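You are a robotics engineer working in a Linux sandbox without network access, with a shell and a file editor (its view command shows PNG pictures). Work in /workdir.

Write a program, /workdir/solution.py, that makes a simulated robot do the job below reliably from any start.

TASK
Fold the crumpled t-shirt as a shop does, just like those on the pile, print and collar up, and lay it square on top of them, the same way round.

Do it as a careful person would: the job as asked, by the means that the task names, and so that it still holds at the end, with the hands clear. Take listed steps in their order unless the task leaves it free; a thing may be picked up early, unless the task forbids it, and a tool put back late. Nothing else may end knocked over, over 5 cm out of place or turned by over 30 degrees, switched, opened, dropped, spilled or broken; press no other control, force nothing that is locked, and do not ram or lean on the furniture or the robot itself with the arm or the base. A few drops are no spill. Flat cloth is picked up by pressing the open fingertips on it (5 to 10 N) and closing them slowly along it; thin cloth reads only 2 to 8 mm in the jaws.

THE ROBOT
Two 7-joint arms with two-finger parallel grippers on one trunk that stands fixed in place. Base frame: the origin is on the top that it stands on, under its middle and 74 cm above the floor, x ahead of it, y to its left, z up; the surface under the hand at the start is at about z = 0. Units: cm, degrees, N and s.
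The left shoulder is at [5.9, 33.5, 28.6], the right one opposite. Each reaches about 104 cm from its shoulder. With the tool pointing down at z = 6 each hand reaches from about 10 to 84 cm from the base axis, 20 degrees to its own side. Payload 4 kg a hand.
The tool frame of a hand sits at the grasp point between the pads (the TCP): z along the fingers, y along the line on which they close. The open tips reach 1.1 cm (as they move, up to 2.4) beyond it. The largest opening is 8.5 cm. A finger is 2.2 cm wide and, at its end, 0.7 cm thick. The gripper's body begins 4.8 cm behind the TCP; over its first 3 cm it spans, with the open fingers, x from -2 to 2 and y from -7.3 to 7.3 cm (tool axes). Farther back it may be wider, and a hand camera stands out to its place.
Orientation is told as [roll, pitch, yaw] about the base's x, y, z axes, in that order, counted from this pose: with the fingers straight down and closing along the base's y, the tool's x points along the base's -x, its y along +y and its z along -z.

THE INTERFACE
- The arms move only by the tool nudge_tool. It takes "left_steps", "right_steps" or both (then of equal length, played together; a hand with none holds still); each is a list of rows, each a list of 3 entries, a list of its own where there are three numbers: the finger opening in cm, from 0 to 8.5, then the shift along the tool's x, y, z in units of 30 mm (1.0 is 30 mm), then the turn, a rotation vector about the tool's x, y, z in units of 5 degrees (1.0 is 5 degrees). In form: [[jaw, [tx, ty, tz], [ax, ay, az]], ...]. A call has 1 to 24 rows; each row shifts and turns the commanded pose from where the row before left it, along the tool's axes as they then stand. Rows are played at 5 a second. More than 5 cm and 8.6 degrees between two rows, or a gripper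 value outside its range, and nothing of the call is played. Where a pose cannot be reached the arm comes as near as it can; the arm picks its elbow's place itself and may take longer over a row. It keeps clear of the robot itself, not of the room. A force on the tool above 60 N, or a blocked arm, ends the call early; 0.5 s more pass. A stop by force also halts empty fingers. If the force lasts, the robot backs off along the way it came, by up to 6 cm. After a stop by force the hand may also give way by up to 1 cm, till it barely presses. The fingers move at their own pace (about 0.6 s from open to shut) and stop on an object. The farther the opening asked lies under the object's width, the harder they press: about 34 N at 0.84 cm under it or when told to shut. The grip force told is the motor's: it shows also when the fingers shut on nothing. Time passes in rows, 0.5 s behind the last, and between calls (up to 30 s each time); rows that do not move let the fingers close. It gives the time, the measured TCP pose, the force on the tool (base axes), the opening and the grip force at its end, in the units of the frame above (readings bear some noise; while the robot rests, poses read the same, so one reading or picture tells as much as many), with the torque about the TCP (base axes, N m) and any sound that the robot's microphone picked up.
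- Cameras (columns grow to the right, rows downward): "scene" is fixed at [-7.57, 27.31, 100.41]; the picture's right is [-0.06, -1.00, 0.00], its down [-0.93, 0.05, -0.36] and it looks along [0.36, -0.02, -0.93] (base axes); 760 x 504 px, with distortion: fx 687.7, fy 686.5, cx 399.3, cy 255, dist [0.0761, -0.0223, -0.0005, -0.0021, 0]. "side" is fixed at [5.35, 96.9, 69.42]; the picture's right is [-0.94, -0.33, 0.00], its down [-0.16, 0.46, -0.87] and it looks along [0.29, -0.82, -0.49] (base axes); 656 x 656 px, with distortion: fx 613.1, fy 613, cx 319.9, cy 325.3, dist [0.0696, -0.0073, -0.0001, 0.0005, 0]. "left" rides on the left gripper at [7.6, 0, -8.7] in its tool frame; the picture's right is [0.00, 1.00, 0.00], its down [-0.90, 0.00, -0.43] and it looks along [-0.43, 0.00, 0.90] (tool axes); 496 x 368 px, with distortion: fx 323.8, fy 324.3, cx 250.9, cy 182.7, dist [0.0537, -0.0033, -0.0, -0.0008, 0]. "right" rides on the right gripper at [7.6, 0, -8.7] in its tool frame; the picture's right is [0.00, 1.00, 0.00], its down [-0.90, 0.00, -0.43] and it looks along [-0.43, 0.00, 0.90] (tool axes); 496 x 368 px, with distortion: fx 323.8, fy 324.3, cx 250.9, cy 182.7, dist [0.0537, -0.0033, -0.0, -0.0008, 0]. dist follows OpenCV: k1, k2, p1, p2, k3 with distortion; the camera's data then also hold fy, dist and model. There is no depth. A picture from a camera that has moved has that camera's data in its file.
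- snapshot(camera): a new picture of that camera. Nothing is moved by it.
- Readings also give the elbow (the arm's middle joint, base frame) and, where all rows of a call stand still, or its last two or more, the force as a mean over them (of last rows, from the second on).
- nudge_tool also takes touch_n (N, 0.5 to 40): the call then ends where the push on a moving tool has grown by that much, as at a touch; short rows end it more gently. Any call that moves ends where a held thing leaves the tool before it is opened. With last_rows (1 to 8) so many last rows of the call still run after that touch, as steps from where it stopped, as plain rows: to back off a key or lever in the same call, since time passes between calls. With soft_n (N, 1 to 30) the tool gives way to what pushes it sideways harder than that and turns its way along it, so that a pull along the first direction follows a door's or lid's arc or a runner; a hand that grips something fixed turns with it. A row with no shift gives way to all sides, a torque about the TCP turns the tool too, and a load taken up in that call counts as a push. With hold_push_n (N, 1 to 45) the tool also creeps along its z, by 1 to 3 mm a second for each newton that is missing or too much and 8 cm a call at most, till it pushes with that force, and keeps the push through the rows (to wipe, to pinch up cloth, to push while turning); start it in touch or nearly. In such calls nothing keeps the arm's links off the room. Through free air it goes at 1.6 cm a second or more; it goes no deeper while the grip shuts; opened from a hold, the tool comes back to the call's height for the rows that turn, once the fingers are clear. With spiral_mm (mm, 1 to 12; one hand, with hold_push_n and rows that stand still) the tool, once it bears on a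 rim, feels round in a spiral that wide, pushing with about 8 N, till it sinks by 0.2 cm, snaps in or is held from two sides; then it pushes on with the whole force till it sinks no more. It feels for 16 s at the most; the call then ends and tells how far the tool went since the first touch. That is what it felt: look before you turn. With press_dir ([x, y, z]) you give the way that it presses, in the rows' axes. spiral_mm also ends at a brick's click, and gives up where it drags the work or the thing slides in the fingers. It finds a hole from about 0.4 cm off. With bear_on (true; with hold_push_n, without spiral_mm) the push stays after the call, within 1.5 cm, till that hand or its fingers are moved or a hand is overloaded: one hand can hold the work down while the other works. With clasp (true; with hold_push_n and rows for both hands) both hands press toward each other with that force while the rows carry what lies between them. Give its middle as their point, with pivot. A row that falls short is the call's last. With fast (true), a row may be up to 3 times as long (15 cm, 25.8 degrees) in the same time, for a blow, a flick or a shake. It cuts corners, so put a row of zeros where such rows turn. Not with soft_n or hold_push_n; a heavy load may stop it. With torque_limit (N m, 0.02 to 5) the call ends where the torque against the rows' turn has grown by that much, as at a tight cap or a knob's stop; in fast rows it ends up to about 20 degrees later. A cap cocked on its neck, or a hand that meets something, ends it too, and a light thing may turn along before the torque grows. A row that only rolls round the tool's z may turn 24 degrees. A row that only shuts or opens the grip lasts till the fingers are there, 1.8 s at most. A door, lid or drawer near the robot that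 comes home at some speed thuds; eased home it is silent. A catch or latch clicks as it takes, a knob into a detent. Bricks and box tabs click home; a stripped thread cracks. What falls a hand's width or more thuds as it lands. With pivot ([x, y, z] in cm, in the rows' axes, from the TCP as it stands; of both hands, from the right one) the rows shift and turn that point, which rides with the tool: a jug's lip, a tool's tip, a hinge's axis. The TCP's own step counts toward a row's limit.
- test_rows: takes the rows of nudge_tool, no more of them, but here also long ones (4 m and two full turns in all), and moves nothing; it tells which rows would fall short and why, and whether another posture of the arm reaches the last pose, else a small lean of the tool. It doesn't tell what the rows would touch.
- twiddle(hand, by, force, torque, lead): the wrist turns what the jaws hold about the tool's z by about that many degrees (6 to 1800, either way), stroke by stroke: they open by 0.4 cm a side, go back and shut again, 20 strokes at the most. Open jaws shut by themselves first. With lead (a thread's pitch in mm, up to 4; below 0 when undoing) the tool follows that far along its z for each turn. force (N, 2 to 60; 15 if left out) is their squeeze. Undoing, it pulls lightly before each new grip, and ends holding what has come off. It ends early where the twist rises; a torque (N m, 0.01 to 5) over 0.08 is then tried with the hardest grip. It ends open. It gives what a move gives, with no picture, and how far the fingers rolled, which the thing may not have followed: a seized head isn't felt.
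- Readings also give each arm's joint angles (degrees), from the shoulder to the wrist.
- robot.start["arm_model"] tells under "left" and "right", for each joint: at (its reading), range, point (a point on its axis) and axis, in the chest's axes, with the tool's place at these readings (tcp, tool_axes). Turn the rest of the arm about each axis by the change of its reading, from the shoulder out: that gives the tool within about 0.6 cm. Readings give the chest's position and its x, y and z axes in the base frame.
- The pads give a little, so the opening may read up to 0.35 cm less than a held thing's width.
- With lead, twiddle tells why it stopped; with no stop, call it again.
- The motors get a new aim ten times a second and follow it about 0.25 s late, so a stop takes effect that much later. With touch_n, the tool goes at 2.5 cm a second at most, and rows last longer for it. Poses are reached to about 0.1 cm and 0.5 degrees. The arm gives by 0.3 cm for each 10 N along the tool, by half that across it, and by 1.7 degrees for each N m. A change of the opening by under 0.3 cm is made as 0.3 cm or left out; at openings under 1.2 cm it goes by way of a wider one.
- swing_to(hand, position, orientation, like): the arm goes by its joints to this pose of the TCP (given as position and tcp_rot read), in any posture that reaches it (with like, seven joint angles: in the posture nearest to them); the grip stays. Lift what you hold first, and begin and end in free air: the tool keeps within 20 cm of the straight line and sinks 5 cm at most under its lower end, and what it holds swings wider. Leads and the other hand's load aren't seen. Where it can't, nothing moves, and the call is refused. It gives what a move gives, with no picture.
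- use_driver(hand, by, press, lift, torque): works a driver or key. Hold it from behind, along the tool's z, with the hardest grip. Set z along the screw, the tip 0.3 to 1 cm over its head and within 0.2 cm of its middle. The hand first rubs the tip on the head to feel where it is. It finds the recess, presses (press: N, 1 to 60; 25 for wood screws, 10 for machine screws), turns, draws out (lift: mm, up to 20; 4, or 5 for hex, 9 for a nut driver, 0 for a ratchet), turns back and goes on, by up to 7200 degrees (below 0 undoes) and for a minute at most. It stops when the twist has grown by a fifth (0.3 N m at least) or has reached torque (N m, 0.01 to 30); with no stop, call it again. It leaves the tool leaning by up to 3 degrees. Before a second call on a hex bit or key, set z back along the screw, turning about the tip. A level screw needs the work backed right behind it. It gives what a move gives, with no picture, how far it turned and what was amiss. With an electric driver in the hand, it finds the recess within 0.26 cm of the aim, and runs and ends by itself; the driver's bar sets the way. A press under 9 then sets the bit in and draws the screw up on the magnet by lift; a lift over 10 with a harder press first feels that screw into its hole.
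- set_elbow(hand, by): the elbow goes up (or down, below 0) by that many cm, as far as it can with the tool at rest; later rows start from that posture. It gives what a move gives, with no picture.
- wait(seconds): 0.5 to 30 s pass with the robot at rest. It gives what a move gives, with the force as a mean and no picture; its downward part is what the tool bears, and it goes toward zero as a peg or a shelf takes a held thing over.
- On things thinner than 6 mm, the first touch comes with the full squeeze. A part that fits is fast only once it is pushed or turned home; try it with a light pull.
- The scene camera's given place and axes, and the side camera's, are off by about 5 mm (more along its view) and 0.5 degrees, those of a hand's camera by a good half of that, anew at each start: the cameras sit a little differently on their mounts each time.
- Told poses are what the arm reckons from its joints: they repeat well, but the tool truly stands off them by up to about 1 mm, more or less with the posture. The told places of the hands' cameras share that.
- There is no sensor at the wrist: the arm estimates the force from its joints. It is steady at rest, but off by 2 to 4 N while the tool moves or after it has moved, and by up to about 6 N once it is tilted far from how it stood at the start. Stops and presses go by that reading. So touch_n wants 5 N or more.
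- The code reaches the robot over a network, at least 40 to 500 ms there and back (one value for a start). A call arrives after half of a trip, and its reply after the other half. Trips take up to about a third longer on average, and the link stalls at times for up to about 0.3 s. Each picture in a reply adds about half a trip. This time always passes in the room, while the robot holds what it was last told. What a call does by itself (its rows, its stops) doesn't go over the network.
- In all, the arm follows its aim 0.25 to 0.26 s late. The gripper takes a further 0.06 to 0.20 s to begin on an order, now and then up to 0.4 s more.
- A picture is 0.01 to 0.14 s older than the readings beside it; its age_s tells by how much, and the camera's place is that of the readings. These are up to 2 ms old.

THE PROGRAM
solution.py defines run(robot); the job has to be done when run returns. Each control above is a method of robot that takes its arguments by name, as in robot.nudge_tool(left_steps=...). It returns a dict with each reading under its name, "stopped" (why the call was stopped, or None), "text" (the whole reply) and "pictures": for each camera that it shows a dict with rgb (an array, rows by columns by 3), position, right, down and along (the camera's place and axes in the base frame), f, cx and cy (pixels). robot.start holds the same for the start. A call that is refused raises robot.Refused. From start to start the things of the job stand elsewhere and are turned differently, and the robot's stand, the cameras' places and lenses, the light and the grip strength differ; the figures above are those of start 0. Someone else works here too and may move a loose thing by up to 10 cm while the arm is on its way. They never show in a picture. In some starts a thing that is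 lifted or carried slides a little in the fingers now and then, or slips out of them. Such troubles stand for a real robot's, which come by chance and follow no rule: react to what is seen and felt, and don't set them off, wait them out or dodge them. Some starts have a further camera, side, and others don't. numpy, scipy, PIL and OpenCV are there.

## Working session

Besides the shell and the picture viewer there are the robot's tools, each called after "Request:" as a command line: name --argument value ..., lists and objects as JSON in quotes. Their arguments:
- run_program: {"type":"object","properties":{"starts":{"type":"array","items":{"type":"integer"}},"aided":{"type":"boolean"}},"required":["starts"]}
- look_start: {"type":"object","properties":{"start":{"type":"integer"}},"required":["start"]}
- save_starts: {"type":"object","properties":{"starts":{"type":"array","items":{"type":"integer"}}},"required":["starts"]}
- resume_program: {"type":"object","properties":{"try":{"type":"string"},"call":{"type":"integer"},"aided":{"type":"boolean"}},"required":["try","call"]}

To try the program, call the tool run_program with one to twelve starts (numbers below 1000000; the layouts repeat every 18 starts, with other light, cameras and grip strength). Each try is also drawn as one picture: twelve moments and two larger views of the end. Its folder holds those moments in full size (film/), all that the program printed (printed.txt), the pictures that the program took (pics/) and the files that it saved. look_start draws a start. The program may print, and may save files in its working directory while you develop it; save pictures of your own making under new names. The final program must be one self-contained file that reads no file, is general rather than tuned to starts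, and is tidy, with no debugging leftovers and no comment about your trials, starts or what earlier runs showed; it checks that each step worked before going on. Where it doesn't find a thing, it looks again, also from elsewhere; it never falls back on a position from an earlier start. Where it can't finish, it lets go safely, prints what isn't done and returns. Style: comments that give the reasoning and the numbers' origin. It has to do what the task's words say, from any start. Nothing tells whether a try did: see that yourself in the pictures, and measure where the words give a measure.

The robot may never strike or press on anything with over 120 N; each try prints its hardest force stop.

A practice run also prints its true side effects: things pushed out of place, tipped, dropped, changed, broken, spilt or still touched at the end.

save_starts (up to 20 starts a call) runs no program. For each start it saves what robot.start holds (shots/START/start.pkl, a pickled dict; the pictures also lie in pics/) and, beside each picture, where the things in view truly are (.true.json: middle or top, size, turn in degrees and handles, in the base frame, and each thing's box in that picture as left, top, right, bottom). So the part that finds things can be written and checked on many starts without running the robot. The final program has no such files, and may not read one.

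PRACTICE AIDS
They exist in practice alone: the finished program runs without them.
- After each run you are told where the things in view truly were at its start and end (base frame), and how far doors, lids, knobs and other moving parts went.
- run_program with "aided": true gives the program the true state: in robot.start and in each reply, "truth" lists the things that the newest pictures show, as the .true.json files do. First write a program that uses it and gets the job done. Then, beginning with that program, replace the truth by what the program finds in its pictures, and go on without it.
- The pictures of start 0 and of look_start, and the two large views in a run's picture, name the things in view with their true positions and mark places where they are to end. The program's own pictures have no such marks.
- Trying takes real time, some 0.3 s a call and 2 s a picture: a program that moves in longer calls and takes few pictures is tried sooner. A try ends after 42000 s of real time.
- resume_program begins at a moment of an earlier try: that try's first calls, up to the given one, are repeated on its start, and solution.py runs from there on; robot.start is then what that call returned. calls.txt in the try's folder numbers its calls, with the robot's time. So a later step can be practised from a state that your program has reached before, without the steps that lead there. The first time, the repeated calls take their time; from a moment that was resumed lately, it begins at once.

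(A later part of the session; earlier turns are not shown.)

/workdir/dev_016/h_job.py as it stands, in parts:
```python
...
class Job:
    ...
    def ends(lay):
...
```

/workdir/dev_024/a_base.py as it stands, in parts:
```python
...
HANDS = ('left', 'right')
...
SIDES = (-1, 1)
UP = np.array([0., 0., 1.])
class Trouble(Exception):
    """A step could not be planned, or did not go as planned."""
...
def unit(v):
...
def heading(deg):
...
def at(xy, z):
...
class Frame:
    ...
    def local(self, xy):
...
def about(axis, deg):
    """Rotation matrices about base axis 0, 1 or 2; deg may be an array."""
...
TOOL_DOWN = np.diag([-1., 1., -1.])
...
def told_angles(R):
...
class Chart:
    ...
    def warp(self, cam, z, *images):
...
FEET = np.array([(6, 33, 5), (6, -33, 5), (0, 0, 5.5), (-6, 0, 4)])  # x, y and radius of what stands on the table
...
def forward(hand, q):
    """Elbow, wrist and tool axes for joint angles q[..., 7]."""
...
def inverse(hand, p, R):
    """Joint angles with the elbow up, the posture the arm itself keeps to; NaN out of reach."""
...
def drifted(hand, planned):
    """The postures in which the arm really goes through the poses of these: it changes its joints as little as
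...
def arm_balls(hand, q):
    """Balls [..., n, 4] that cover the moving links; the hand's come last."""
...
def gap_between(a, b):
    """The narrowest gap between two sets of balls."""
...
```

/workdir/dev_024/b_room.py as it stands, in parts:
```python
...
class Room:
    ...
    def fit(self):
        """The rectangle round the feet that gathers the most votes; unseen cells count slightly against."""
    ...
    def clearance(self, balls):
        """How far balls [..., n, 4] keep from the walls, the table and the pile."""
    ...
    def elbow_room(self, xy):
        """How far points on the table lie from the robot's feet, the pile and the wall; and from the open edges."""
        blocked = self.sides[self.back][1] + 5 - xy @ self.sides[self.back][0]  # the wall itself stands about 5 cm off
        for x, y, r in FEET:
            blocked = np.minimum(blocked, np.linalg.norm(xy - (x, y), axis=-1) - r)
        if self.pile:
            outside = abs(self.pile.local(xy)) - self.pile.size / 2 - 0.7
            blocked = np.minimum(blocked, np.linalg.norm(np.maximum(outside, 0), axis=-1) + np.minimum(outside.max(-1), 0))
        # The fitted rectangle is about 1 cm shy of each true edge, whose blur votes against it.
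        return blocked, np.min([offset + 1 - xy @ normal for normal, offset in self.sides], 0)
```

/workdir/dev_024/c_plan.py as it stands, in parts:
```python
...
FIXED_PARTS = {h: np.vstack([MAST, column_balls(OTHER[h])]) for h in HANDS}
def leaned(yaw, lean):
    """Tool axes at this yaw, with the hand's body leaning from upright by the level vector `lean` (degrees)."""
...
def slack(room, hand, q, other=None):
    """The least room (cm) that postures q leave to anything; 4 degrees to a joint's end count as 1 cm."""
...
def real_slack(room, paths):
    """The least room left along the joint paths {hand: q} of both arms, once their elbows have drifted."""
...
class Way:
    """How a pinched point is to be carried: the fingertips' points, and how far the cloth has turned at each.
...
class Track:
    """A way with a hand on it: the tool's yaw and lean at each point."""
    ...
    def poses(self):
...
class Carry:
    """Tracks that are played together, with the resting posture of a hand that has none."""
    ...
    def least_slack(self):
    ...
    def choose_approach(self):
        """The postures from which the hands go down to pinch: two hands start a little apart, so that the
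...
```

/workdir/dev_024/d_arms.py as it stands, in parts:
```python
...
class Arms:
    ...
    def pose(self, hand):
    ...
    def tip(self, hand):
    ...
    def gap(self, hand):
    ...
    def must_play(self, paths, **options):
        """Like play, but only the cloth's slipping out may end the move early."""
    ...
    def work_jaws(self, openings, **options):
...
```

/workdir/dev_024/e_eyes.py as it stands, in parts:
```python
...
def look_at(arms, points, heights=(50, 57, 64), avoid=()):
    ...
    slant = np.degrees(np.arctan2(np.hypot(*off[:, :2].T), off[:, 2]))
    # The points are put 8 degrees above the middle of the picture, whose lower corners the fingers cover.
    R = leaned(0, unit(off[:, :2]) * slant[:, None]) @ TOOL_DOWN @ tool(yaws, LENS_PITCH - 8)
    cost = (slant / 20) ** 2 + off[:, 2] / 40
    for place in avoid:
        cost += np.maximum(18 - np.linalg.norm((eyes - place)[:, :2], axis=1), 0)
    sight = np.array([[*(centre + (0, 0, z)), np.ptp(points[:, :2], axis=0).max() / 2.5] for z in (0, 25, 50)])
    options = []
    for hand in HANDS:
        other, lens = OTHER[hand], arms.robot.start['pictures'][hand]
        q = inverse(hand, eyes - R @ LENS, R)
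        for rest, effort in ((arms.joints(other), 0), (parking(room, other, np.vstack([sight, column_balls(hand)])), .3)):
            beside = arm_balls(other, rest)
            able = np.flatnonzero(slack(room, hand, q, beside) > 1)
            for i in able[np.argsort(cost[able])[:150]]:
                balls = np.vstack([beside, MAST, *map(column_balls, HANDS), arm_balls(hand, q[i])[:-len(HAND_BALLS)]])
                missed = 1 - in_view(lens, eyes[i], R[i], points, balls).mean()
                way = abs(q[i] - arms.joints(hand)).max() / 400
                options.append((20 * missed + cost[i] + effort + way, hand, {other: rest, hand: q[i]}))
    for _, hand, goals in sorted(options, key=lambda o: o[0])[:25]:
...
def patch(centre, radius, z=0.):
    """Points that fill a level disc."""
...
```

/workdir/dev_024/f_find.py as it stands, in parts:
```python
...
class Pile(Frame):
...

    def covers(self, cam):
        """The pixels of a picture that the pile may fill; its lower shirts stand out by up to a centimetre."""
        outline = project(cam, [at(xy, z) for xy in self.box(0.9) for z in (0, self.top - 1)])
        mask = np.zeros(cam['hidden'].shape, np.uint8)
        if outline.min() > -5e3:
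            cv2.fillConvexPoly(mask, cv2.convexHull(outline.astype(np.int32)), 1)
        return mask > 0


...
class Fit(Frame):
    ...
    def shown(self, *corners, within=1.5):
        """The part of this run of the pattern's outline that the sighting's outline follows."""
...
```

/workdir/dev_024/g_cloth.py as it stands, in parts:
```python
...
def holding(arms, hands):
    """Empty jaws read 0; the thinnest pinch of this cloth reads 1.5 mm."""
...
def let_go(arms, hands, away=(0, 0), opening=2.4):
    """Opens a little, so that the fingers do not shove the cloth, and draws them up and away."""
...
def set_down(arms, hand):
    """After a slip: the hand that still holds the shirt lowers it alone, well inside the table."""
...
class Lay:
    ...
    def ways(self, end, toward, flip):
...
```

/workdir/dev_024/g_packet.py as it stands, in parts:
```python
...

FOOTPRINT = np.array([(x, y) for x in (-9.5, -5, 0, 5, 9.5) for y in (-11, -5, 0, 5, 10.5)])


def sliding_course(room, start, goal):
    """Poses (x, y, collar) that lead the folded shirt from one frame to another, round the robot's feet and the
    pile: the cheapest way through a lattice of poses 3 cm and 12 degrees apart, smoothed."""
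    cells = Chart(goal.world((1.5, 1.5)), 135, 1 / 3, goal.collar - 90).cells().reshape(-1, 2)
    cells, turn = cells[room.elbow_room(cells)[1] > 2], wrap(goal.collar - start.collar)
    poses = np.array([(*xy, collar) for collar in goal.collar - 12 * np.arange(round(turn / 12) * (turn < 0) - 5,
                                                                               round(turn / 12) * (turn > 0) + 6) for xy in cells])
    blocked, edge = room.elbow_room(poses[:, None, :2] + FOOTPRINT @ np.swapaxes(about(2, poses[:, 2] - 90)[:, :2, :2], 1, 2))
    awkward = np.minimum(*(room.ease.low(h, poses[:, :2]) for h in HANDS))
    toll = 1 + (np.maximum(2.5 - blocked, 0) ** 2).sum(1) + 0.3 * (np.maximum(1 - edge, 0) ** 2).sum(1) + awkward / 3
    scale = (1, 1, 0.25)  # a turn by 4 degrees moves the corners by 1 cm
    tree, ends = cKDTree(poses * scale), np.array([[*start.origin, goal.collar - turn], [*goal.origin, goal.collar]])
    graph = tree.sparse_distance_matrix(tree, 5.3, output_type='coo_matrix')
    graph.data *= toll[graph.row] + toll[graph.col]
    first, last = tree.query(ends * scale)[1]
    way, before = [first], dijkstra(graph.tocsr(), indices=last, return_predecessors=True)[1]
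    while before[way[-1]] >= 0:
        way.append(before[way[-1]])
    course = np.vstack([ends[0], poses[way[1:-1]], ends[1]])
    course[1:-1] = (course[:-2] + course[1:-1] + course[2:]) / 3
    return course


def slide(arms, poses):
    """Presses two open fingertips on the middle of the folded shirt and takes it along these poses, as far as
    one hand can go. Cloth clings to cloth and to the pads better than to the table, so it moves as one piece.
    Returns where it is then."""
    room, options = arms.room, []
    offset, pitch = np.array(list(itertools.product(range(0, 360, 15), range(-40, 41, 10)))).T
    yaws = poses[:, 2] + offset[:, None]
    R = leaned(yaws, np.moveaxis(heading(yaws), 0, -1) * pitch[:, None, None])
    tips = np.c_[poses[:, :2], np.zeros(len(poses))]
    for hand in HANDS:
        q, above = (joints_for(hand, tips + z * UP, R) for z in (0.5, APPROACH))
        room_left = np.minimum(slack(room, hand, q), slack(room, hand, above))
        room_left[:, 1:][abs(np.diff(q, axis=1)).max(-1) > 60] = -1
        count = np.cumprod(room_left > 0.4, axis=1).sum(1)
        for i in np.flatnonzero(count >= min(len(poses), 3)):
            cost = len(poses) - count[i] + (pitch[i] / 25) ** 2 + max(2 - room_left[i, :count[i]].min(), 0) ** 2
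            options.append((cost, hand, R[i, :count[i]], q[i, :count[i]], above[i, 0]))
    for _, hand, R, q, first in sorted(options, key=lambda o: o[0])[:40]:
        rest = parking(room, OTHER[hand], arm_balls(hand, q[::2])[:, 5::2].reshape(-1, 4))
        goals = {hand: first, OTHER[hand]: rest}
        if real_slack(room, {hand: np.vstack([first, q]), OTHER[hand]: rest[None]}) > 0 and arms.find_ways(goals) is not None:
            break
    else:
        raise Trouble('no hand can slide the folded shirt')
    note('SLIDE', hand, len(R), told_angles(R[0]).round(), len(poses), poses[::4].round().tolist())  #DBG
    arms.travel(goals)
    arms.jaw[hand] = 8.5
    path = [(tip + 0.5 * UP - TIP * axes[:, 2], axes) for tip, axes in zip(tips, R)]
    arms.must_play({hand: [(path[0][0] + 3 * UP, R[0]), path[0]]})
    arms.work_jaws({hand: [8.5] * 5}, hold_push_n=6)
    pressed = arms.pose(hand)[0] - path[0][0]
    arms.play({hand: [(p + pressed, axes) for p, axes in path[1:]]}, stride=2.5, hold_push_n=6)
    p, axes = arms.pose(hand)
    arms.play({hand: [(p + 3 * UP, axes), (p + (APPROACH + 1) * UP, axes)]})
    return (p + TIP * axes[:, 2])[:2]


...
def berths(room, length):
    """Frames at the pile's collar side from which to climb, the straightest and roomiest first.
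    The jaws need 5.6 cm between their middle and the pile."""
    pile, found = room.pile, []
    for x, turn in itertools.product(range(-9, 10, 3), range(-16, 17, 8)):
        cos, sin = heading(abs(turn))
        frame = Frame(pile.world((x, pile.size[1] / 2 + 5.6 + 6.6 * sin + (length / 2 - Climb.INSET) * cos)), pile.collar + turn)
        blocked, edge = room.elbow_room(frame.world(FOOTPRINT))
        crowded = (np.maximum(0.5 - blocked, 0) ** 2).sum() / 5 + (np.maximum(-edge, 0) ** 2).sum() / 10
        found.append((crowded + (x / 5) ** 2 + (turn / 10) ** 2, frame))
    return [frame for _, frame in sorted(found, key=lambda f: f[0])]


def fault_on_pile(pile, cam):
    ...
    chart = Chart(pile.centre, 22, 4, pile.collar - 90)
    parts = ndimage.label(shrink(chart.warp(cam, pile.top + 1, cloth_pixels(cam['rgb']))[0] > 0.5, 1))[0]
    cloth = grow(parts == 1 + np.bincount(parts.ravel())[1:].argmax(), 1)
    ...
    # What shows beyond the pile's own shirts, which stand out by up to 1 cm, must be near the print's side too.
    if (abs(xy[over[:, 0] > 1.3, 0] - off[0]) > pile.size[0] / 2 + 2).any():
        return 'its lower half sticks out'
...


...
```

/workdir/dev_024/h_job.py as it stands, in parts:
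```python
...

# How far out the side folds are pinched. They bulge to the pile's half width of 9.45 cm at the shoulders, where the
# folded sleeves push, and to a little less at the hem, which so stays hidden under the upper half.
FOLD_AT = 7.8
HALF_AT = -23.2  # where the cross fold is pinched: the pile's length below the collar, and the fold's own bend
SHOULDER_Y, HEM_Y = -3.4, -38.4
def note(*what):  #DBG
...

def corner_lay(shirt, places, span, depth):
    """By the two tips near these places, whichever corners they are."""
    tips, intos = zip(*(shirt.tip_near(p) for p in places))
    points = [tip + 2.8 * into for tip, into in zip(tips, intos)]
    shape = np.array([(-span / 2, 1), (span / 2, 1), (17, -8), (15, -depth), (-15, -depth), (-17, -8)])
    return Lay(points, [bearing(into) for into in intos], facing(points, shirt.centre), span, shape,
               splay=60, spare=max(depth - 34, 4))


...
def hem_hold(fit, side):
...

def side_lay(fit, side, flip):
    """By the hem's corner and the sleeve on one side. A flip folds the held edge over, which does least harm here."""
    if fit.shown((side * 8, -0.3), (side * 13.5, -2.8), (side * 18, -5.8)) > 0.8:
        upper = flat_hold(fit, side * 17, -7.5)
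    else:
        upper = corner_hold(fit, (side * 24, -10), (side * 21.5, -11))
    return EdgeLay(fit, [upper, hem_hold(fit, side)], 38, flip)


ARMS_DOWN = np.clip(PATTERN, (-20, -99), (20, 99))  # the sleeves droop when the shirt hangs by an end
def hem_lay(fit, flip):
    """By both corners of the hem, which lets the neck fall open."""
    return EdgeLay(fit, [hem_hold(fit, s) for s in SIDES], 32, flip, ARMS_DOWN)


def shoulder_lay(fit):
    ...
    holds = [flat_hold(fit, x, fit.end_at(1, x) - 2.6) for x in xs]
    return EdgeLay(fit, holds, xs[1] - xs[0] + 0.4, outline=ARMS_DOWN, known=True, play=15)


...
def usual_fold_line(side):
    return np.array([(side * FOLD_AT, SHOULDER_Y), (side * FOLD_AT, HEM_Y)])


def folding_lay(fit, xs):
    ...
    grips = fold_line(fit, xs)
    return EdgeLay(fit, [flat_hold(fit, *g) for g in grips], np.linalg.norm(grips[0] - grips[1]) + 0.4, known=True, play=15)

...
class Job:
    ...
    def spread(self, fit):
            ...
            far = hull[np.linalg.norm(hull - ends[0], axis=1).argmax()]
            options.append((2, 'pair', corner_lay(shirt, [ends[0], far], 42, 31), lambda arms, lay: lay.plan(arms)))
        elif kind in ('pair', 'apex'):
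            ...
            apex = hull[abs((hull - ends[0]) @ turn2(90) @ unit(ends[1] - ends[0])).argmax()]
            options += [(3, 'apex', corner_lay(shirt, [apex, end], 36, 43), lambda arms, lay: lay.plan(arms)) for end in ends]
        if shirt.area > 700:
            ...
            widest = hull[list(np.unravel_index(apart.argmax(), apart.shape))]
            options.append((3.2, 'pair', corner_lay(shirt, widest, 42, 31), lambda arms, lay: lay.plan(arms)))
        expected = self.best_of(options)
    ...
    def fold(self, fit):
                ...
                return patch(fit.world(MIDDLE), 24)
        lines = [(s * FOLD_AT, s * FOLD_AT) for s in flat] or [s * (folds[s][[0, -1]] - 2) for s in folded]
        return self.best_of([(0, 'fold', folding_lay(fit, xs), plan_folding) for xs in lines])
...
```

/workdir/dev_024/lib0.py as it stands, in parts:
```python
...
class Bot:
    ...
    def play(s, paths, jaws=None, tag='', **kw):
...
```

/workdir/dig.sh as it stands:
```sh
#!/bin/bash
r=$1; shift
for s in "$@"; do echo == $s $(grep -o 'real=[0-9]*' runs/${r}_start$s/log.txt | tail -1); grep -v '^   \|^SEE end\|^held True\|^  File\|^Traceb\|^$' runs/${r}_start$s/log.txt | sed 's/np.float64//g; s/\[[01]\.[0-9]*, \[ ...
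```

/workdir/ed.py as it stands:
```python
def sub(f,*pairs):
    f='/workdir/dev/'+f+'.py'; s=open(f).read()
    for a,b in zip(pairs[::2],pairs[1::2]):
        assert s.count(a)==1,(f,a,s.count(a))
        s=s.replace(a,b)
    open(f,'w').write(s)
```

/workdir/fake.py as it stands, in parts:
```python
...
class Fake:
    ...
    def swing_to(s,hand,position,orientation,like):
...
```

```bash
cd /workdir && cat > /tmp/e1.py <<'EOF'
import sys; sys.path.insert(0,'/workdir')
from ed import sub
# ---- planner
sub('c_plan',
'''    """The least room left along the joint paths {hand: q} of both arms, once their elbows have drifted."""
    real = {h: drifted(h, q) if len(q) > 1 else q for h, q in paths.items()}
    balls = {h: arm_balls(h, q) for h, q in real.items()}
    return min(gap_between(*balls.values()).min(),
               *(min(room.clearance(b).min(), gap_between(b, FIXED_PARTS[h]).min()) for h, b in balls.items()))
''',
'''    """The least room left along the joint paths {hand: q} of both arms, once their elbows have drifted."""
    real = {h: drifted(h, q) if len(q) > 1 else q for h, q in paths.items()}
    balls = {h: arm_balls(h, q) for h, q in real.items()}
    gaps = [gap_between(*balls.values()) - 0.8]
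    for h, q in real.items():
        gaps += [room.clearance(balls[h]), gap_between(balls[h], FIXED_PARTS[h]), (q[:, 5] - 4) / 4]
    return min(gap.min() for gap in gaps)
''',
'''    `wish` are the leans that suit the cloth best. With `ends_level`, both fingertips come down together."""

    def __init__(self, tips, turns, closing, play=30, wish=0., give=35, ends_level=False):
        self.tips, self.closing, self.play, self.give = np.asarray(tips, float), closing, play, give
''',
'''    `wish` are the leans that suit the cloth best. With `ends_level`, both fingertips come down together.
    At the point with the index `pause`, the elbows are brought back to where they were planned."""

    def __init__(self, tips, turns=0, closing=0, play=30, wish=0., give=35, ends_level=False, pause=None):
        self.tips, self.closing, self.play, self.give = np.asarray(tips, float), closing, play, give
        self.pause = pause
''',
'''    """Tracks that are played together, with the resting posture of a hand that has none."""

    def __init__(self, room, tracks):
''',
'''    """Tracks that are played together, with the resting posture of a hand that has none.
    Unless the cloth is `held` already, the hands first come down on it from above."""

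    def __init__(self, room, tracks, held=False):
''',
'''        self.slack = min(self.least_slack(), self.choose_approach())
        if self.slack > 0:
            self.slack = min(self.slack, real_slack(room, {h: q[None] for h, q in self.rest.items()}
                                                    | {t.hand: np.vstack([self.approach[t.hand], t.joints()]) for t in tracks}))
''',
'''        self.slack = self.least_slack() if held else min(self.least_slack(), self.choose_approach())
        if self.slack > 0:
            paths = {t.hand: t.joints() if held else np.vstack([self.approach[t.hand], t.joints()]) for t in tracks}
            pause, rest = tracks[0].way.pause, {h: q[None] for h, q in self.rest.items()}
            for part in (slice(pause + 2), slice(pause + 1, None)) if pause else (slice(None),):
                self.slack = min(self.slack, real_slack(room, rest | {h: q[part] for h, q in paths.items()}))
''')
# ---- arms
sub('d_arms',
'''    def joints(self, hand):
''',
'''    def stance(self, hand):
        """The tool's yaw and lean, as `leaned` takes them."""
        R = self.pose(hand)[1]
        lean = unit(-R[:2, 2]) * np.degrees(np.arccos(min(1, -R[2, 2])))
        return told_angles((leaned(0, lean) @ TOOL_DOWN).T @ R)[2], lean

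    def joints(self, hand):
''',
'''    def balls(self, hand):
        return arm_balls(hand, self.joints(hand))

''',
'''    def drift(self, hand):
        """How far the elbow is from its place above the line from shoulder to wrist."""
        planned = inverse(hand, *self.pose(hand))
        return np.nan_to_num(np.linalg.norm(forward(hand, planned)[0] - forward(hand, self.joints(hand))[0]))

''',
'''    def _swing(self, hand, goal):
''',
'''    def settle(self, hand):
        """Brings a drifted elbow back. The tool strays by about 1.5 cm during a swing that moves it by 10."""
        (p, R), drift = self.pose(hand), self.drift(hand)
        for q in np.linspace(self.joints(hand), inverse(hand, p, R), 1 + round(drift / 10 + 0.1))[1:]:
            try:
                self.state = self.robot.swing_to(hand=hand, position=p.tolist(), orientation=told_angles(R).tolist(),
                                                 like=q.tolist())
            except self.robot.Refused:
                return

    def _swing(self, hand, goal):
''')
# ---- cloth
sub('g_cloth',
'''    room, (p, R), tip = arms.room, arms.pose(hand), arms.tip(hand)
    lean = unit(-R[:2, 2]) * np.degrees(np.arccos(min(1, -R[2, 2])))
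    yaw = told_angles((leaned(0, lean) @ TOOL_DOWN).T @ R)[2]
''',
'''    arms.settle(hand)
    room, tip, (yaw, lean) = arms.room, arms.tip(hand), arms.stance(hand)
''',
'''[Track(hand, Way(tips, 0, 0), np.full(len(tips), yaw), lean)])''',
'''[Track(hand, Way(tips), np.full(len(tips), yaw), lean)], held=True)''',
'''    for hand in aloft:
        set_down(arms, hand)
    return patch(np.mean([arms.tip(h)[:2] for h in aloft or shut], 0), 24) if shut else None
''',
'''    for hand in others:
        unwind(arms, hand)
    for hand in aloft:
        set_down(arms, hand)
    return patch(np.mean([arms.tip(h)[:2] for h in aloft or shut], 0), 24) if shut else None
''',
'''def free_hands(arms):
''',
'''def unwind(arms, hand):
    """Raises an arm whose elbow has drifted far, and brings that back; few ways lead on from such a posture."""
    if arms.drift(hand) > 15:
        p, R = arms.pose(hand)
        arms.play({hand: [(at(p, max(p[2], 24)), R)]})
        arms.settle(hand)


def free_hands(arms):
''',
'''    span: the hands' distance with the edge taut; felt by force unless `known`.
''',
'''    span: the hands' distance with the edge taut. If it may be longer by some `reserve`, it is felt by force.
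''',
'''flips=(False, True), known=False, splay=None,
''','''flips=(False, True), reserve=0, splay=None,
''',
'''        self.flips, self.known, self.splay, self.lean, self.play = flips, known, splay, lean, play
''','''        self.flips, self.reserve, self.splay, self.lean, self.play = flips, reserve, splay, lean, play
''',
'''        loose = (min(apart, self.span) - 1 if self.known else np.clip(apart, 20, 0.75 * self.span)) if self.two else 0
''',
'''        loose = np.clip(apart, 20, max(20, 0.8 * self.span)) if self.reserve else (min(apart, self.span) - 1) * self.two
''',
'''turns, closing, self.play, wish))
        return ways
''','''turns, closing, self.play, wish,
                            pause=self.TOP - 1))
        return ways
''',
'''            curtain = np.linspace(ways[0].tips, ways[-1].tips, 9)[:, 3:, :2].reshape(-1, 1, 2)
            if (np.linalg.norm(curtain - FEET[:, :2], axis=-1) < FEET[:, 2]).any():
                continue
''',
'''            if sweeps_a_foot(ways[0].tips[3:], ways[-1].tips[3:]):
                continue
''',
'''        for first, end in ((1, self.TOP), (self.TOP, self.TOP + 1), (self.TOP + 1, None)):
            if first == self.TOP and self.two and not self.known:
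                self.stretch(arms)
            else:
                arms.must_play(carry.paths(first, end), stride=3.2 if self.known and not end else 4.4)
            if holding(arms, hands) != hands:
                self.expected = free_hands(arms)
                return False
        let_go(arms, hands, heading(self.toward))
''',
'''        for stage in (self.lift, self.stretch, self.draw):
            stage(arms)
            if holding(arms, hands) != hands:
                self.expected = free_hands(arms)
                return False
        let_go(arms, hands, heading(self.toward))
''',
'''    def stretch(self, arms):
        """Apart till the edge is taut; the stop comes 0.25 s late, and that much is given back."""
        carry = self.carry
        arms.play(carry.paths(self.TOP, self.TOP + 1), stride=1.5, touch_n=5)
        apart = arms.tip(carry.hands[1]) - arms.tip(carry.hands[0])
        held = np.linalg.norm(apart) - (2 if arms.state['stopped'] else 0)
        note('span %.1f' % held)  #DBG
        for t, sign in zip(carry.tracks, (1, -1)):
            t.tips[self.TOP:] += sign * unit(apart) * (self.span - held) / 2
''',
'''    def lift(self, arms):
        arms.must_play(self.carry.paths(1, self.TOP), stride=4.4)
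        for hand in self.carry.hands if holding(arms, self.carry.hands) == self.carry.hands else ():
            arms.settle(hand)

    def stretch(self, arms):
        """Apart till the edge is taut; the stop comes 0.25 s late, and that much is given back."""
        tracks, paths = self.carry.tracks, self.carry.paths(self.TOP, self.TOP + 1)
        if not self.reserve:
            self.descent = self.carry.paths(self.TOP)
            return
        along = unit(tracks[1].tips[self.TOP] - tracks[0].tips[self.TOP])
        for (hand, path), sign in zip(paths.items(), SIDES):
            p, R = path[0]
            farther = p + sign * along * self.reserve / 2
            path.append((farther if slack(arms.room, hand, inverse(hand, farther, R)) > -0.5 else p, R))
        arms.play(paths, stride=1.5, touch_n=5)
        taut = np.linalg.norm(np.subtract(*map(arms.tip, paths))) - (2 if arms.state['stopped'] else 0)
        note('span %.1f' % taut, 'planned', self.span)  #DBG
        if holding(arms, list(paths)) == list(paths):
            self.descent = self.way_down(arms, along, taut).paths(1)

    def way_down(self, arms, along, taut):
        """The way down planned anew, for the span that was felt. It may end a little aside or short."""
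        ramp, best = np.linspace(0, 1, len(self.carry.tracks[0].tips) - self.TOP + 1), None
        ahead = at(heading(self.toward), 0)
        for less, shift, twist in itertools.product((0, 4), (0 * along, 4 * along, -4 * along, -4 * ahead), (0, 25, -25)):
            tracks = []
            for t, sign in zip(self.carry.tracks, SIDES):
                tips = np.vstack([arms.tip(t.hand), t.tips[self.TOP:] + sign * along * (taut - less - self.span) / 2])
                yaw, lean = arms.stance(t.hand)
                yaws = np.r_[yaw, t.yaws[self.TOP:] + round((yaw - t.yaws[self.TOP]) / 360) * 360] + sign * twist * np.minimum(3 * ramp, 1)
                tracks.append(Track(t.hand, Way(tips + ramp[:, None] * shift, wish=t.wish[self.TOP - 1:]), yaws, lean))
            if not sweeps_a_foot(tracks[0].tips[2:], tracks[1].tips[2:]):
                best = max(filter(None, (best, Carry(arms.room, tracks, held=True))), key=lambda c: c.slack)
                if best.slack > 0:
                    break
        note('  down', less, shift.round(), twist, best and round(best.slack, 1))  #DBG
        if best is None or best.slack < -0.5:
            raise Trouble('no room to lay the shirt down')
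        return best

    def draw(self, arms):
        # Slowly where it lies neatly already, so that it does not swing.
        arms.must_play(self.descent, stride=3.2 if self.two and not self.reserve else 4.4)
''',
'''class Lay:
''',
'''def sweeps_a_foot(first, second):
    """Whether cloth that hangs between these two rows of points would meet one of the robot's feet."""
    curtain = np.linspace(first, second, 9)[..., None, :2]
    return (np.linalg.norm(curtain - FEET[:, :2], axis=-1) < FEET[:, 2]).any()


class Lay:
''')
EOF
python3 /tmp/e1.py; grep -n "arms.balls\|\.balls(hand\|\.known" dev/[a-h]_*.py; grep -h "^span" -B3 runs/02[34]_start*/log.txt >/dev/null; for f in runs/02[34]_start*/log.txt; do grep "^LAY\|^span" $f | awk '/^LAY/{k=$2} /^span/{print k,$2}'; done | sort | awk '{a[$1]=a[$1]" "$2} END{for(k in a)print k,a[k]}'
```

```text
dev/f_find.py:86:        self.known, cloth, self.blue = np.zeros((3, chart.n, chart.n), bool)
dev/f_find.py:94:            new = (free > 0.99) & ~self.known
dev/f_find.py:96:            self.known |= new
dev/f_find.py:104:        self.cut_off = chart.cells()[grow(self.mask, 2) & ~self.known]
side  20.8 26.2 26.5 26.8 27.2 27.3 27.6 27.8 28.0 29.7 30.4 30.6 30.8 31.1 31.1 31.3 31.7 31.9 32.0 32.0 32.1 32.1 32.4 32.5 33.0 34.5
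hem  16.8 17.8 19.5 21.2 21.7 21.9 22.9 23.2 23.9 24.0 25.0 25.0 25.3 25.3 26.2 27.2 27.7 31.8 31.9 32.0
apex  19.3 19.8 23.9 24.7 25.3 26.1 26.1 26.9 27.6 30.7 32.9 36.0 36.2
pair  21.3 22.2 24.9 27.6 29.5 35.6 35.8 35.8 37.5 37.5 37.6 37.7 37.9 38.2 38.4 38.4 38.4 38.7 39.4 39.7 41.8 41.8 41.8 41.8 41.9 41.9 41.9 41.9 41.9 41.9 42.0 42.0 42.0 42.0 42.0 42.0 42.1 42.1
```

```bash
cd /workdir && cat > /tmp/e2.py <<'EOF'
import sys; sys.path.insert(0,'/workdir')
from ed import sub
sub('g_cloth',
'''t.yaws[self.TOP:] + round((yaw - t.yaws[self.TOP]) / 360) * 360] + sign''','''t.yaws[self.TOP:]] + sign''',
'''    for hand in others:
        unwind(arms, hand)
''','''    for hand in HANDS:
        if hand not in aloft:
            unwind(arms, hand)
''')
sub('f_find',
'''    def covers(self, cam):
''','''    def distance(self, xy):
        """From its sides, below 0 within them; the lower shirts stand out a little."""
        outside = abs(self.local(xy)) - self.size / 2 - 0.7
        return np.linalg.norm(np.maximum(outside, 0), axis=-1) + np.minimum(outside.max(-1), 0)

    def covers(self, cam):
''')
sub('b_room',
'''            outside = abs(self.pile.local(xy)) - self.pile.size / 2 - 0.7
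            blocked = np.minimum(blocked, np.linalg.norm(np.maximum(outside, 0), axis=-1) + np.minimum(outside.max(-1), 0))
''','''            blocked = np.minimum(blocked, self.pile.distance(xy))
''')
sub('g_packet',
'''FOOTPRINT = np.array([(x, y) for x in (-9.5, -5, 0, 5, 9.5) for y in (-11, -5, 0, 5, 10.5)])
''','''FOOTPRINT = np.array([(x, y) for x in np.linspace(-9.5, 9.5, 9) for y in np.linspace(-11, 11, 9) if abs(x) > 9 or abs(y) > 10])
''',
'''    blocked, edge = room.elbow_room(poses[:, None, :2] + FOOTPRINT @ np.swapaxes(about(2, poses[:, 2] - 90)[:, :2, :2], 1, 2))
''','''    outlines = poses[:, None, :2] + FOOTPRINT @ np.swapaxes(about(2, poses[:, 2] - 90)[:, :2, :2], 1, 2)
    blocked, edge = room.elbow_room(outlines)
''',
'''    toll = 1 + (np.maximum(2.5 - blocked, 0) ** 2).sum(1) + 0.3 * (np.maximum(1 - edge, 0) ** 2).sum(1) + awkward / 3
''','''    # A corner that rubs along the pile rolls under, while one that overhangs the table by 2 cm comes to no harm.
    toll = 1 + awkward / 3 + (0.5 * np.maximum(2.5 - blocked, 0) ** 2 + np.maximum(3 - room.pile.distance(outlines), 0) ** 2
                              + 0.03 * np.maximum(1 - edge, 0) ** 2 + 0.5 * np.maximum(-2 - edge, 0) ** 2).sum(1)
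''',
'''    offset, pitch = np.array(list(itertools.product(range(0, 360, 15), range(-40, 41, 10)))).T
''','''    # The fingertips stand near a diagonal: in line with the weave they sink in and drag the top layer alone.
    offset, pitch = np.array([(quarter + turn, pitch) for quarter in range(0, 360, 90) for turn in (30, 45, 60)
                              for pitch in range(-40, 41, 10)]).T
''',
'''(pitch[i] / 25) ** 2 + max''','''(pitch[i] / (20 if pitch[i] > 0 else 12)) ** 2 + max''',
'''    arms.work_jaws({hand: [8.5] * 5}, hold_push_n=6)
    pressed = arms.pose(hand)[0] - path[0][0]
    arms.play({hand: [(p + pressed, axes) for p, axes in path[1:]]}, stride=2.5, hold_push_n=6)
''','''    # The force reading is off while the arm moves, so the depth is found at rest and then kept; the layers settle by 2.5 mm.
    arms.work_jaws({hand: [8.5] * 7}, hold_push_n=6)
    pressed = arms.pose(hand)[0] - path[0][0] - 0.25 * UP
    arms.play({hand: [(p + pressed, axes) for p, axes in path[1:]]}, stride=2.5)
''',
'''.sum() / 5 + (np.maximum(-edge, 0) ** 2).sum() / 10''','''.sum() / 9 + (np.maximum(-edge, 0) ** 2).sum() / 18''',
'''chart.warp(cam, pile.top + 1, cloth_pixels''','''chart.warp(cam, pile.top + 2, cloth_pixels''',
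'''> pile.size[0] / 2 + 2).any():''','''> pile.size[0] / 2 + 2.5).any():''')
sub('h_job',
'''# How far out the side folds are pinched. They bulge to the pile's half width of 9.45 cm at the shoulders, where the
# folded sleeves push, and to a little less at the hem, which so stays hidden under the upper half.
FOLD_AT = 7.8
''','''# How far out the side folds are pinched, at the shoulder and at the hem. They bulge to the pile's half width of 9.45 cm
# at the shoulders, where the folded sleeves push, and to a little less at the hem, which so stays hidden under them.
FOLD_AT = np.array([7.5, 7.8])
''',
'''def corner_lay(shirt, places, span, depth):
    """By the two tips near these places, whichever corners they are."""
''','''def corner_lay(shirt, places, span, reserve, depth):
    """By the two tips near these places, whichever corners they are."""
''',
'''    shape = np.array([(-span / 2, 1), (span / 2, 1), (17, -8), (15, -depth), (-15, -depth), (-17, -8)])
''','''    half = (span + reserve) / 2
    shape = np.array([(-half, 1), (half, 1), (17, -8), (15, -depth), (-15, -depth), (-17, -8)])
''',
'''               splay=60, spare''','''               reserve=reserve, splay=60, spare''',
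'''    if fit.shown((side * 8, -0.3), (side * 13.5, -2.8), (side * 18, -5.8)) > 0.8:
''','''    if shoulder_open(fit, side):
''',
'''def side_lay(fit, side, flip):
''','''def shoulder_open(fit, side):
    return fit.shown((side * 8, -0.3), (side * 13.5, -2.8), (side * 18, -5.8)) > 0.8


def side_lay(fit, side, flip):
''',
'''[upper, hem_hold(fit, side)], 38, flip)''','''[upper, hem_hold(fit, side)], 30, flip, reserve=8)''',
'''for s in SIDES], 32, flip, ARMS_DOWN)''','''for s in SIDES], 25, flip, ARMS_DOWN, reserve=7)''',
'''outline=ARMS_DOWN, known=True, play=15)''','''outline=ARMS_DOWN, play=15)''',
'''np.array([(side * FOLD_AT, SHOULDER_Y), (side * FOLD_AT, HEM_Y)])''','''np.c_[side * FOLD_AT, (SHOULDER_Y, HEM_Y)]''',
'''+ 0.4, known=True, play=15)''','''+ 0.4, play=15)''',
'''corner_lay(shirt, [ends[0], far], 42, 31)''','''corner_lay(shirt, [ends[0], far], 40, 2, 31)''',
'''corner_lay(shirt, [apex, end], 36, 43)''','''corner_lay(shirt, [apex, end], 30, 6, 43)''',
'''corner_lay(shirt, widest, 42, 31)''','''corner_lay(shirt, widest, 40, 2, 31)''',
'''[(s * FOLD_AT, s * FOLD_AT) for s in flat]''','''[s * FOLD_AT for s in flat]''',
)
EOF
python3 /tmp/e2.py; ./dig.sh 024 23 30 20 | cut -c1-260
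```

```text
== 23 real=6829
LAYOUT 5 | 
SEE 0 area 336 blue 0  |   option tip 0 0.2159272221793495 | LAY tip cost 0.2 [48. 18.] 285 flip False [L] st 0.0 sl 1.2 | 
SEE 1 area 658 blue 0  |   option pair 2 0.33721801923475964 | LAY pair cost 0.3 [51. 30.] 0 flip True [R, L] st 0.1 sl 1.3 | span 41.9 | 
SEE 2 area 884 blue 18  | text 0.2 blue 18.0 on flap False | OPEN agreement 0.52 up True sides [1] neck True hem False |   option shoulders 0.8 2.7727426526301713 | LAY shoulders cost 2.8 [36. 30.] 90 flip False [R, L] st 3.2 sl 0.9 | 
SEE 3 area 1225 blue 35  | FOLD? folded [] flat [] skew 1.6 | OPEN agreement 0.44 up True sides [1] neck False hem True |   option hem 0.2 1.938556502507649 | LAY hem cost 1.9 [36. -3.] 270 flip False [R, L] st 1.4 sl 0.6 | span 27.7 | 
SEE 4 area 1352 blue 39  | FOLD? folded [] flat [-1, 1] skew 0.2 |   option fold 0 4.1349292619129265 |   option fold 0 1.8284112337731007 | LAY fold cost 1.8 [45. 36.] 15 flip False [L, R] st 1.0 sl 1.8 | 
SEE 5 area 1059 blue 39  | FOLD? folded [1] flat [-1] skew 0.6 | TUCK [L, R] st 1.9 sl 1.2 | 
SEE 6 area 704 blue 39  | FOLD? folded [-1, 1] flat [] skew 1.4 | TUCK [R, L] st 0.9 sl 1.0 | 
SEE 7 area 387 blue 44  | PACKET [17.8 22.8] jut 0.3 fill 0.95 [ 0.2 -1.5] None [(17.8), (17.7), (17.8), (17.9), (17.7)] [-63.4   0.1] 112 | SLIDER29 [  0. -20. 104.] 35 [[37.0, 37.0, 464.0], [36.0, 25.0, 460.0], [45.0, 12.0, 460.0], [50.0, -1.0, 460.0], [54.0
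SEE 8 area 331 blue 32  | PACKET [15.1 23. ] jut 1.4 fill 0.95 [ 0.4 -1.4] it measures 15.1 by 23.0 cm [(13.0), (14.2), (15.1), (16.4), (17.3)] [13.1 22.6] 43 | OPEN agreement 0.16 up True sides [] neck False hem False |   option tip 0 1.09026032113227 | LAY t
SEE 9 area 578 blue 15  |   option pair 2 0.000787431965524455 | LAY pair cost 0.0 [51. 30.] 0 flip False [L, R] st 0.0 sl 2.6 | span 42.0 | 
SEE 10 area 780 blue 14  | text 0.0 blue 13.9 on flap True | OPEN agreement 0.43 up False sides [-1] neck False hem True |   option side 1.3 1.1334281922870362 | LAY side cost 1.1 [54. 39.] 0 flip True [L, R] st 0.7 sl 2.2 | span 34.5 | 
SEE 11 area 1246 blue 0  | text 0.0 blue 0.0 on flap False | OPEN agreement 0.54 up False sides [-1] neck True hem True |   option side 0.8 1.5091277557751384 | LAY side cost 1.5 [54. 39.] 0 flip True [L, R] st 0.8 sl 1.4 | span 32.5 | 
SEE 12 area 1187 blue 20  | text 22.1 blue 19.9 on flap False | OPEN agreement 0.49 up True sides [1] neck True hem True |   option hem 0.8 3.5643493170018994 | LAY hem cost 3.6 [33. -9.] 255 flip False [L, R] st 2.1 sl 1.0 | span 25.3 | 
SEE 13 area 1119 blue 33  | FOLD? folded [] flat [1] skew 7.0 |   option fold 0 2.23569069767962 | LAY fold cost 2.2 [48. 12.] 15 flip False [L, R] st 1.2 sl 2.6 | 
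SEE 14 area 821 blue 27  | text 18.9 blue 27.4 on flap False | OPEN agreement 0.47 up True sides [-1] neck False hem True |   option hem 0.2 1.7213159389357668 | LAY hem cost 1.7 [48. 27.] 30 flip False [R, L] st 1.7 sl 0.7 | span 17.8 | 
SEE 15 area 1005 blue 34  | FOLD? folded [] flat [1] skew 2.0 |   option fold 0 2.383377931313322 | LAY fold cost 2.4 [30. 24.] 105 flip False [R, L] st 1.1 sl 1.1 | 
SEE 16 area 795 blue 37  | FOLD? folded [1] flat [] skew 4.8 |   option fold 0 3.4765331811850113 | LAY fold cost 3.5 [30. 24.] 105 flip False [R, L] st 1.9 sl 0.7 | 
SEE 17 area 782 blue 37  | FOLD? folded [1] flat [] skew 3.8 |   option fold 0 3.0959185863775 | LAY fold cost 3.1 [30. 15.] 105 flip False [R, L] st 1.9 sl 0.9 | 
SEE 18 area 781 blue 38  | FOLD? folded [1] flat [] skew 6.9 |   option fold 0 2.1317035657178867 | LAY fold cost 2.1 [30. 15.] 105 flip False [R, L] st 0.5 sl 1.3 | Not done: the shirt is not yet spread out, folded or on the pile (it would not lie well enough
== 30 real=8020
LAYOUT 12 | 
SEE 0 area 350 blue 0  |   option tip 0 0.058475693155280214 | LAY tip cost 0.1 [48. 18.] 285 flip False [L] st 0.0 sl 2.6 | 
SEE 1 area 521 blue 0  |   option pair 2 0.014238209357045561 | LAY pair cost 0.0 [45. 30.] 0 flip False [R, L] st 0.0 sl 1.2 | span 42.1 | 
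SEE 2 area 1032 blue 0  | text 0.0 blue 0.0 on flap False | OPEN agreement 0.60 up False sides [-1, 1] neck False hem True |   option side 1.3 None |   option side 1.3 1.4604010799092793 | LAY side cost 1.5 [51.  9.] 15 flip True [R, L] st 0.9 sl 1.1 | span 26
SEE 3 area 1088 blue 11  | text 15.1 blue 11.0 on flap False | OPEN agreement 0.41 up True sides [-1, 1] neck False hem False |   option side 1.0 0.9612608023019222 | LAY side cost 1.0 [51.  9.] 15 flip False [R, L] st 1.4 sl 0.8 | span 20.8 | 
SEE 4 area 945 blue 12  | text 16.2 blue 11.6 on flap False | OPEN agreement 0.39 up True sides [-1, 1] neck False hem True |   option hem 0.2 0.7405966362251496 | LAY hem cost 0.7 [48. 27.] 30 flip False [R, L] st 1.7 sl 0.7 | span 21.9 | 
SEE 5 area 915 blue 15  | text 21.0 blue 15.4 on flap True | OPEN agreement 0.38 up True sides [-1, 1] neck False hem True |   option hem 0.2 0.8195651942317042 | LAY hem cost 0.8 [48. 27.] 30 flip False [R, L] st 1.6 sl 0.7 | span 25.3 | 
SEE 6 area 905 blue 21  | text 21.5 blue 20.9 on flap True | OPEN agreement 0.36 up True sides [1] neck False hem True |   option hem 0.2 1.2876191833810995 | LAY hem cost 1.3 [27. 18.] 105 flip False [L, R] st 0.6 sl 1.1 | span 22.9 | 
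SEE 7 area 1211 blue 42  | FOLD? folded [] flat [-1] skew 0.3 |   option fold 0 2.3012795741437913 | LAY fold cost 2.3 [51.  0.] 15 flip False [R, L] st 2.2 sl 1.5 | 
SEE 8 area 991 blue 43  | FOLD? folded [-1] flat [1] skew 2.9 | TUCK [R, L] st 1.4 sl 1.8 | 
SEE 9 area 722 blue 43  | FOLD? folded [-1, 1] flat [] skew 1.5 | TUCK [L, R] st 1.1 sl 1.5 | 
SEE 10 area 406 blue 42  | FORCED instead of it is not square | PACKET [18.8 23. ] jut 1.9 fill 0.94 [ 0.4 -0. ] forced [(17.3), (18.0), (18.1), (20.7), (20.3)] [-29.4  23.2] -80 | FORCED instead of it is not square | OPEN agreement 0.04 up True sides [] neck 
SEE 11 area 453 blue 37  | PACKET [22.  21.9] jut 2.1 fill 0.94 [-3.8  0.2] it measures 22.0 by 21.9 cm [(18.9), (20.2), (22.8), (25.8), (24.4)] [-58.8  24.5] -80 | OPEN agreement 0.08 up True sides [] neck False hem False |   option pair 2 0.05474972364817560
SEE 12 area 663 blue 9  |   option apex 3 0.720797079481379 | LAY apex cost 0.7 [51. 12.] 15 flip False [L, R] st 0.5 sl 0.8 | span 26.1 | 
SEE 13 area 621 blue 25  |   option apex 3 0.184114541028923 | LAY apex cost 0.2 [51. -9.] 345 flip True [R, L] st 0.4 sl 0.7 | span 30.7 | 
SEE 14 area 943 blue 0  | text 0.0 blue 0.0 on flap False | OPEN agreement 0.36 up False sides [1] neck True hem False |   option side 1.3 0.7399553348376358 | LAY side cost 0.7 [54. 30.] 0 flip True [R, L] st 0.4 sl 0.9 | span 32.4 | 
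SEE 15 area 1170 blue 39  | FOLD? folded [] flat [] skew 2.9 | OPEN agreement 0.45 up True sides [-1] neck False hem True |   option hem 0.2 None |   option side 1.0 1.2715550485212366 | LAY side cost 1.3 [51.  9.] 15 flip False [R, L] st 2.3 sl 1.1 | span 32.
SEE 16 area 1327 blue 42  | FOLD? folded [] flat [-1, 1] skew 0.7 |   option fold 0 1.9009922679680669 | LAY fold cost 1.9 [51.  0.] 15 flip False [R, L] st 2.1 sl 1.3 | 
SEE 17 area 1069 blue 44  | FOLD? folded [-1] flat [1] skew 0.1 | TUCK [R, L] st 1.4 sl 1.8 | 
SEE 18 area 688 blue 44  | FOLD? folded [-1, 1] flat [] skew 1.1 | TUCK [L, R] st 1.2 sl 0.9 | Not done: the shirt is folded lengthwise only, and not on the pile (it would not lie well enough). | 
== 20 real=6836
LAYOUT 2 | 
SEE 0 area 336 blue 0  |   option tip 0 0.07503579312670233 | LAY tip cost 0.1 [ 42. -21.] 270 flip False [L] st 0.0 sl 1.2 | 
SEE 1 area 544 blue 0  |   option pair 2 0.03554828282410753 | LAY pair cost 0.0 [ 51. -21.] 1 flip True [R, L] st 0.0 sl 1.6 | span 38.2 | 
SEE 2 area 468 blue 0  |   option apex 3 1.3740576088493386 | LAY apex cost 1.4 [27. 21.] 106 flip False [L, R] st 1.2 sl 1.5 | span 26.9 | 
SEE 3 area 1249 blue 0  | text 0.0 blue 0.0 on flap False | OPEN agreement 0.61 up False sides [-1, 1] neck False hem True |   option side 1.3 1.9125650596988741 | LAY side cost 1.9 [27. 24.] 105 flip True [R, L] st 0.4 sl 1.7 | span 32.0 | 
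SEE 4 area 1208 blue 38  | FOLD? folded [] flat [-1, 1] skew 0.2 |   option fold 0 2.43845537554811 |   option fold 0 3.003940791151461 | LAY fold cost 2.4 [48. -9.] 345 flip False [R, L] st 1.5 sl 2.0 | 
SEE 5 area 1101 blue 43  | FOLD? folded [-1] flat [1] skew 4.1 | TUCK [R, L] st 2.8 sl 1.2 | 
SEE 6 area 677 blue 39  | FOLD? folded [-1, 1] flat [] skew 2.3 | TUCK [R, L] st 1.1 sl 0.9 | 
SEE 7 area 364 blue 43  | PACKET [17.8 22.8] jut 0.4 fill 0.90 [ 1.7 -1.4] its collar is not in the middle of its edge [(17.8), (17.7), (17.9), (18.2), (17.2)] [-42.9  20. ] -1 | OPEN agreement 0.16 up True sides [] neck True hem False |   option shoulders 0.8
SEE 8 area 916 blue 27  | FOLD? folded [] flat [] skew 0.5 | OPEN agreement 0.18 up True sides [] neck False hem True |   option hem 0.2 1.9377356176054277 | LAY hem cost 1.9 [ 51. -15.] 345 flip False [R, L] st 2.1 sl 1.3 | span 21.7 | 
SEE 9 area 1196 blue 40  | FOLD? folded [] flat [-1] skew 0.9 |   option fold 0 2.4997437100439446 | LAY fold cost 2.5 [ 30. -24.] 255 flip False [L, R] st 1.1 sl 1.0 | 
SEE 10 area 1016 blue 40  | FOLD? folded [-1] flat [1] skew 7.5 | TUCK [L, R] st 0.8 sl 0.9 | 
SEE 11 area 707 blue 37  | FOLD? folded [-1, 1] flat [] skew 1.1 | TUCK [R, L] st 3.9 sl 0.4 | 
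SEE 12 area 395 blue 39  | PACKET [18.5 22.8] jut 1.7 fill 0.94 [ 0.3 -1.2] it is not square [(16.4), (17.2), (19.4), (20.5), (19.0)] [-39.5  10.3] 176 | OPEN agreement 0.18 up True sides [] neck True hem False |   option shoulders 0.8 4.835259544918984 | LAY 
SEE 13 area 933 blue 38  | FOLD? folded [] flat [] skew 5.4 | OPEN agreement 0.33 up True sides [1] neck False hem True |   option hem 0.2 1.2304321795418134 | LAY hem cost 1.2 [ 30. -18.] 255 flip False [L, R] st 0.7 sl 0.9 | span 19.5 | 
SEE 14 area 1173 blue 38  | FOLD? folded [] flat [1] skew 2.0 |   option fold 0 2.4653016854438174 | LAY fold cost 2.5 [48. -9.] 345 flip False [L, R] st 1.4 sl 2.6 | 
SEE 15 area 1025 blue 37  | FOLD? folded [1] flat [-1] skew 2.6 | TUCK [L, R] st 2.0 sl 1.1 | 
SEE 16 area 726 blue 41  | FOLD? folded [-1, 1] flat [] skew 1.2 | TUCK [L, R] st 1.0 sl 1.4 | 
SEE 17 area 414 blue 42  | PACKET [18.5 23.8] jut 1.4 fill 0.94 [-0.3 -1.1] None [(16.8), (17.9), (19.2), (19.6), (18.1)] [-51.   22.2] 78 | SLIDER17 [  0.   0. 103.] 17 [[41.0, -4.0, 433.0], [42.0, -16.0, 415.0], [44.0, -28.0, 371.0], [43.0, -40.0, 367.0], [4
SEE 18 area 419 blue 41  | PACKET [18.4 24.1] jut 1.4 fill 0.94 [-0.4 -0.8] None [(16.9), (18.0), (19.3), (19.3), (17.8)] [-3.  27.5] 0 | CLIMB [L, R] st 13.4 sl 0.5 [[[-4.0, 24.0], [45.0, 27.0]], [[0.0, 0.0], [-9.0, 0.0]]] | ON PILE [-0.9 -0.3] turn 5.0 over 
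```

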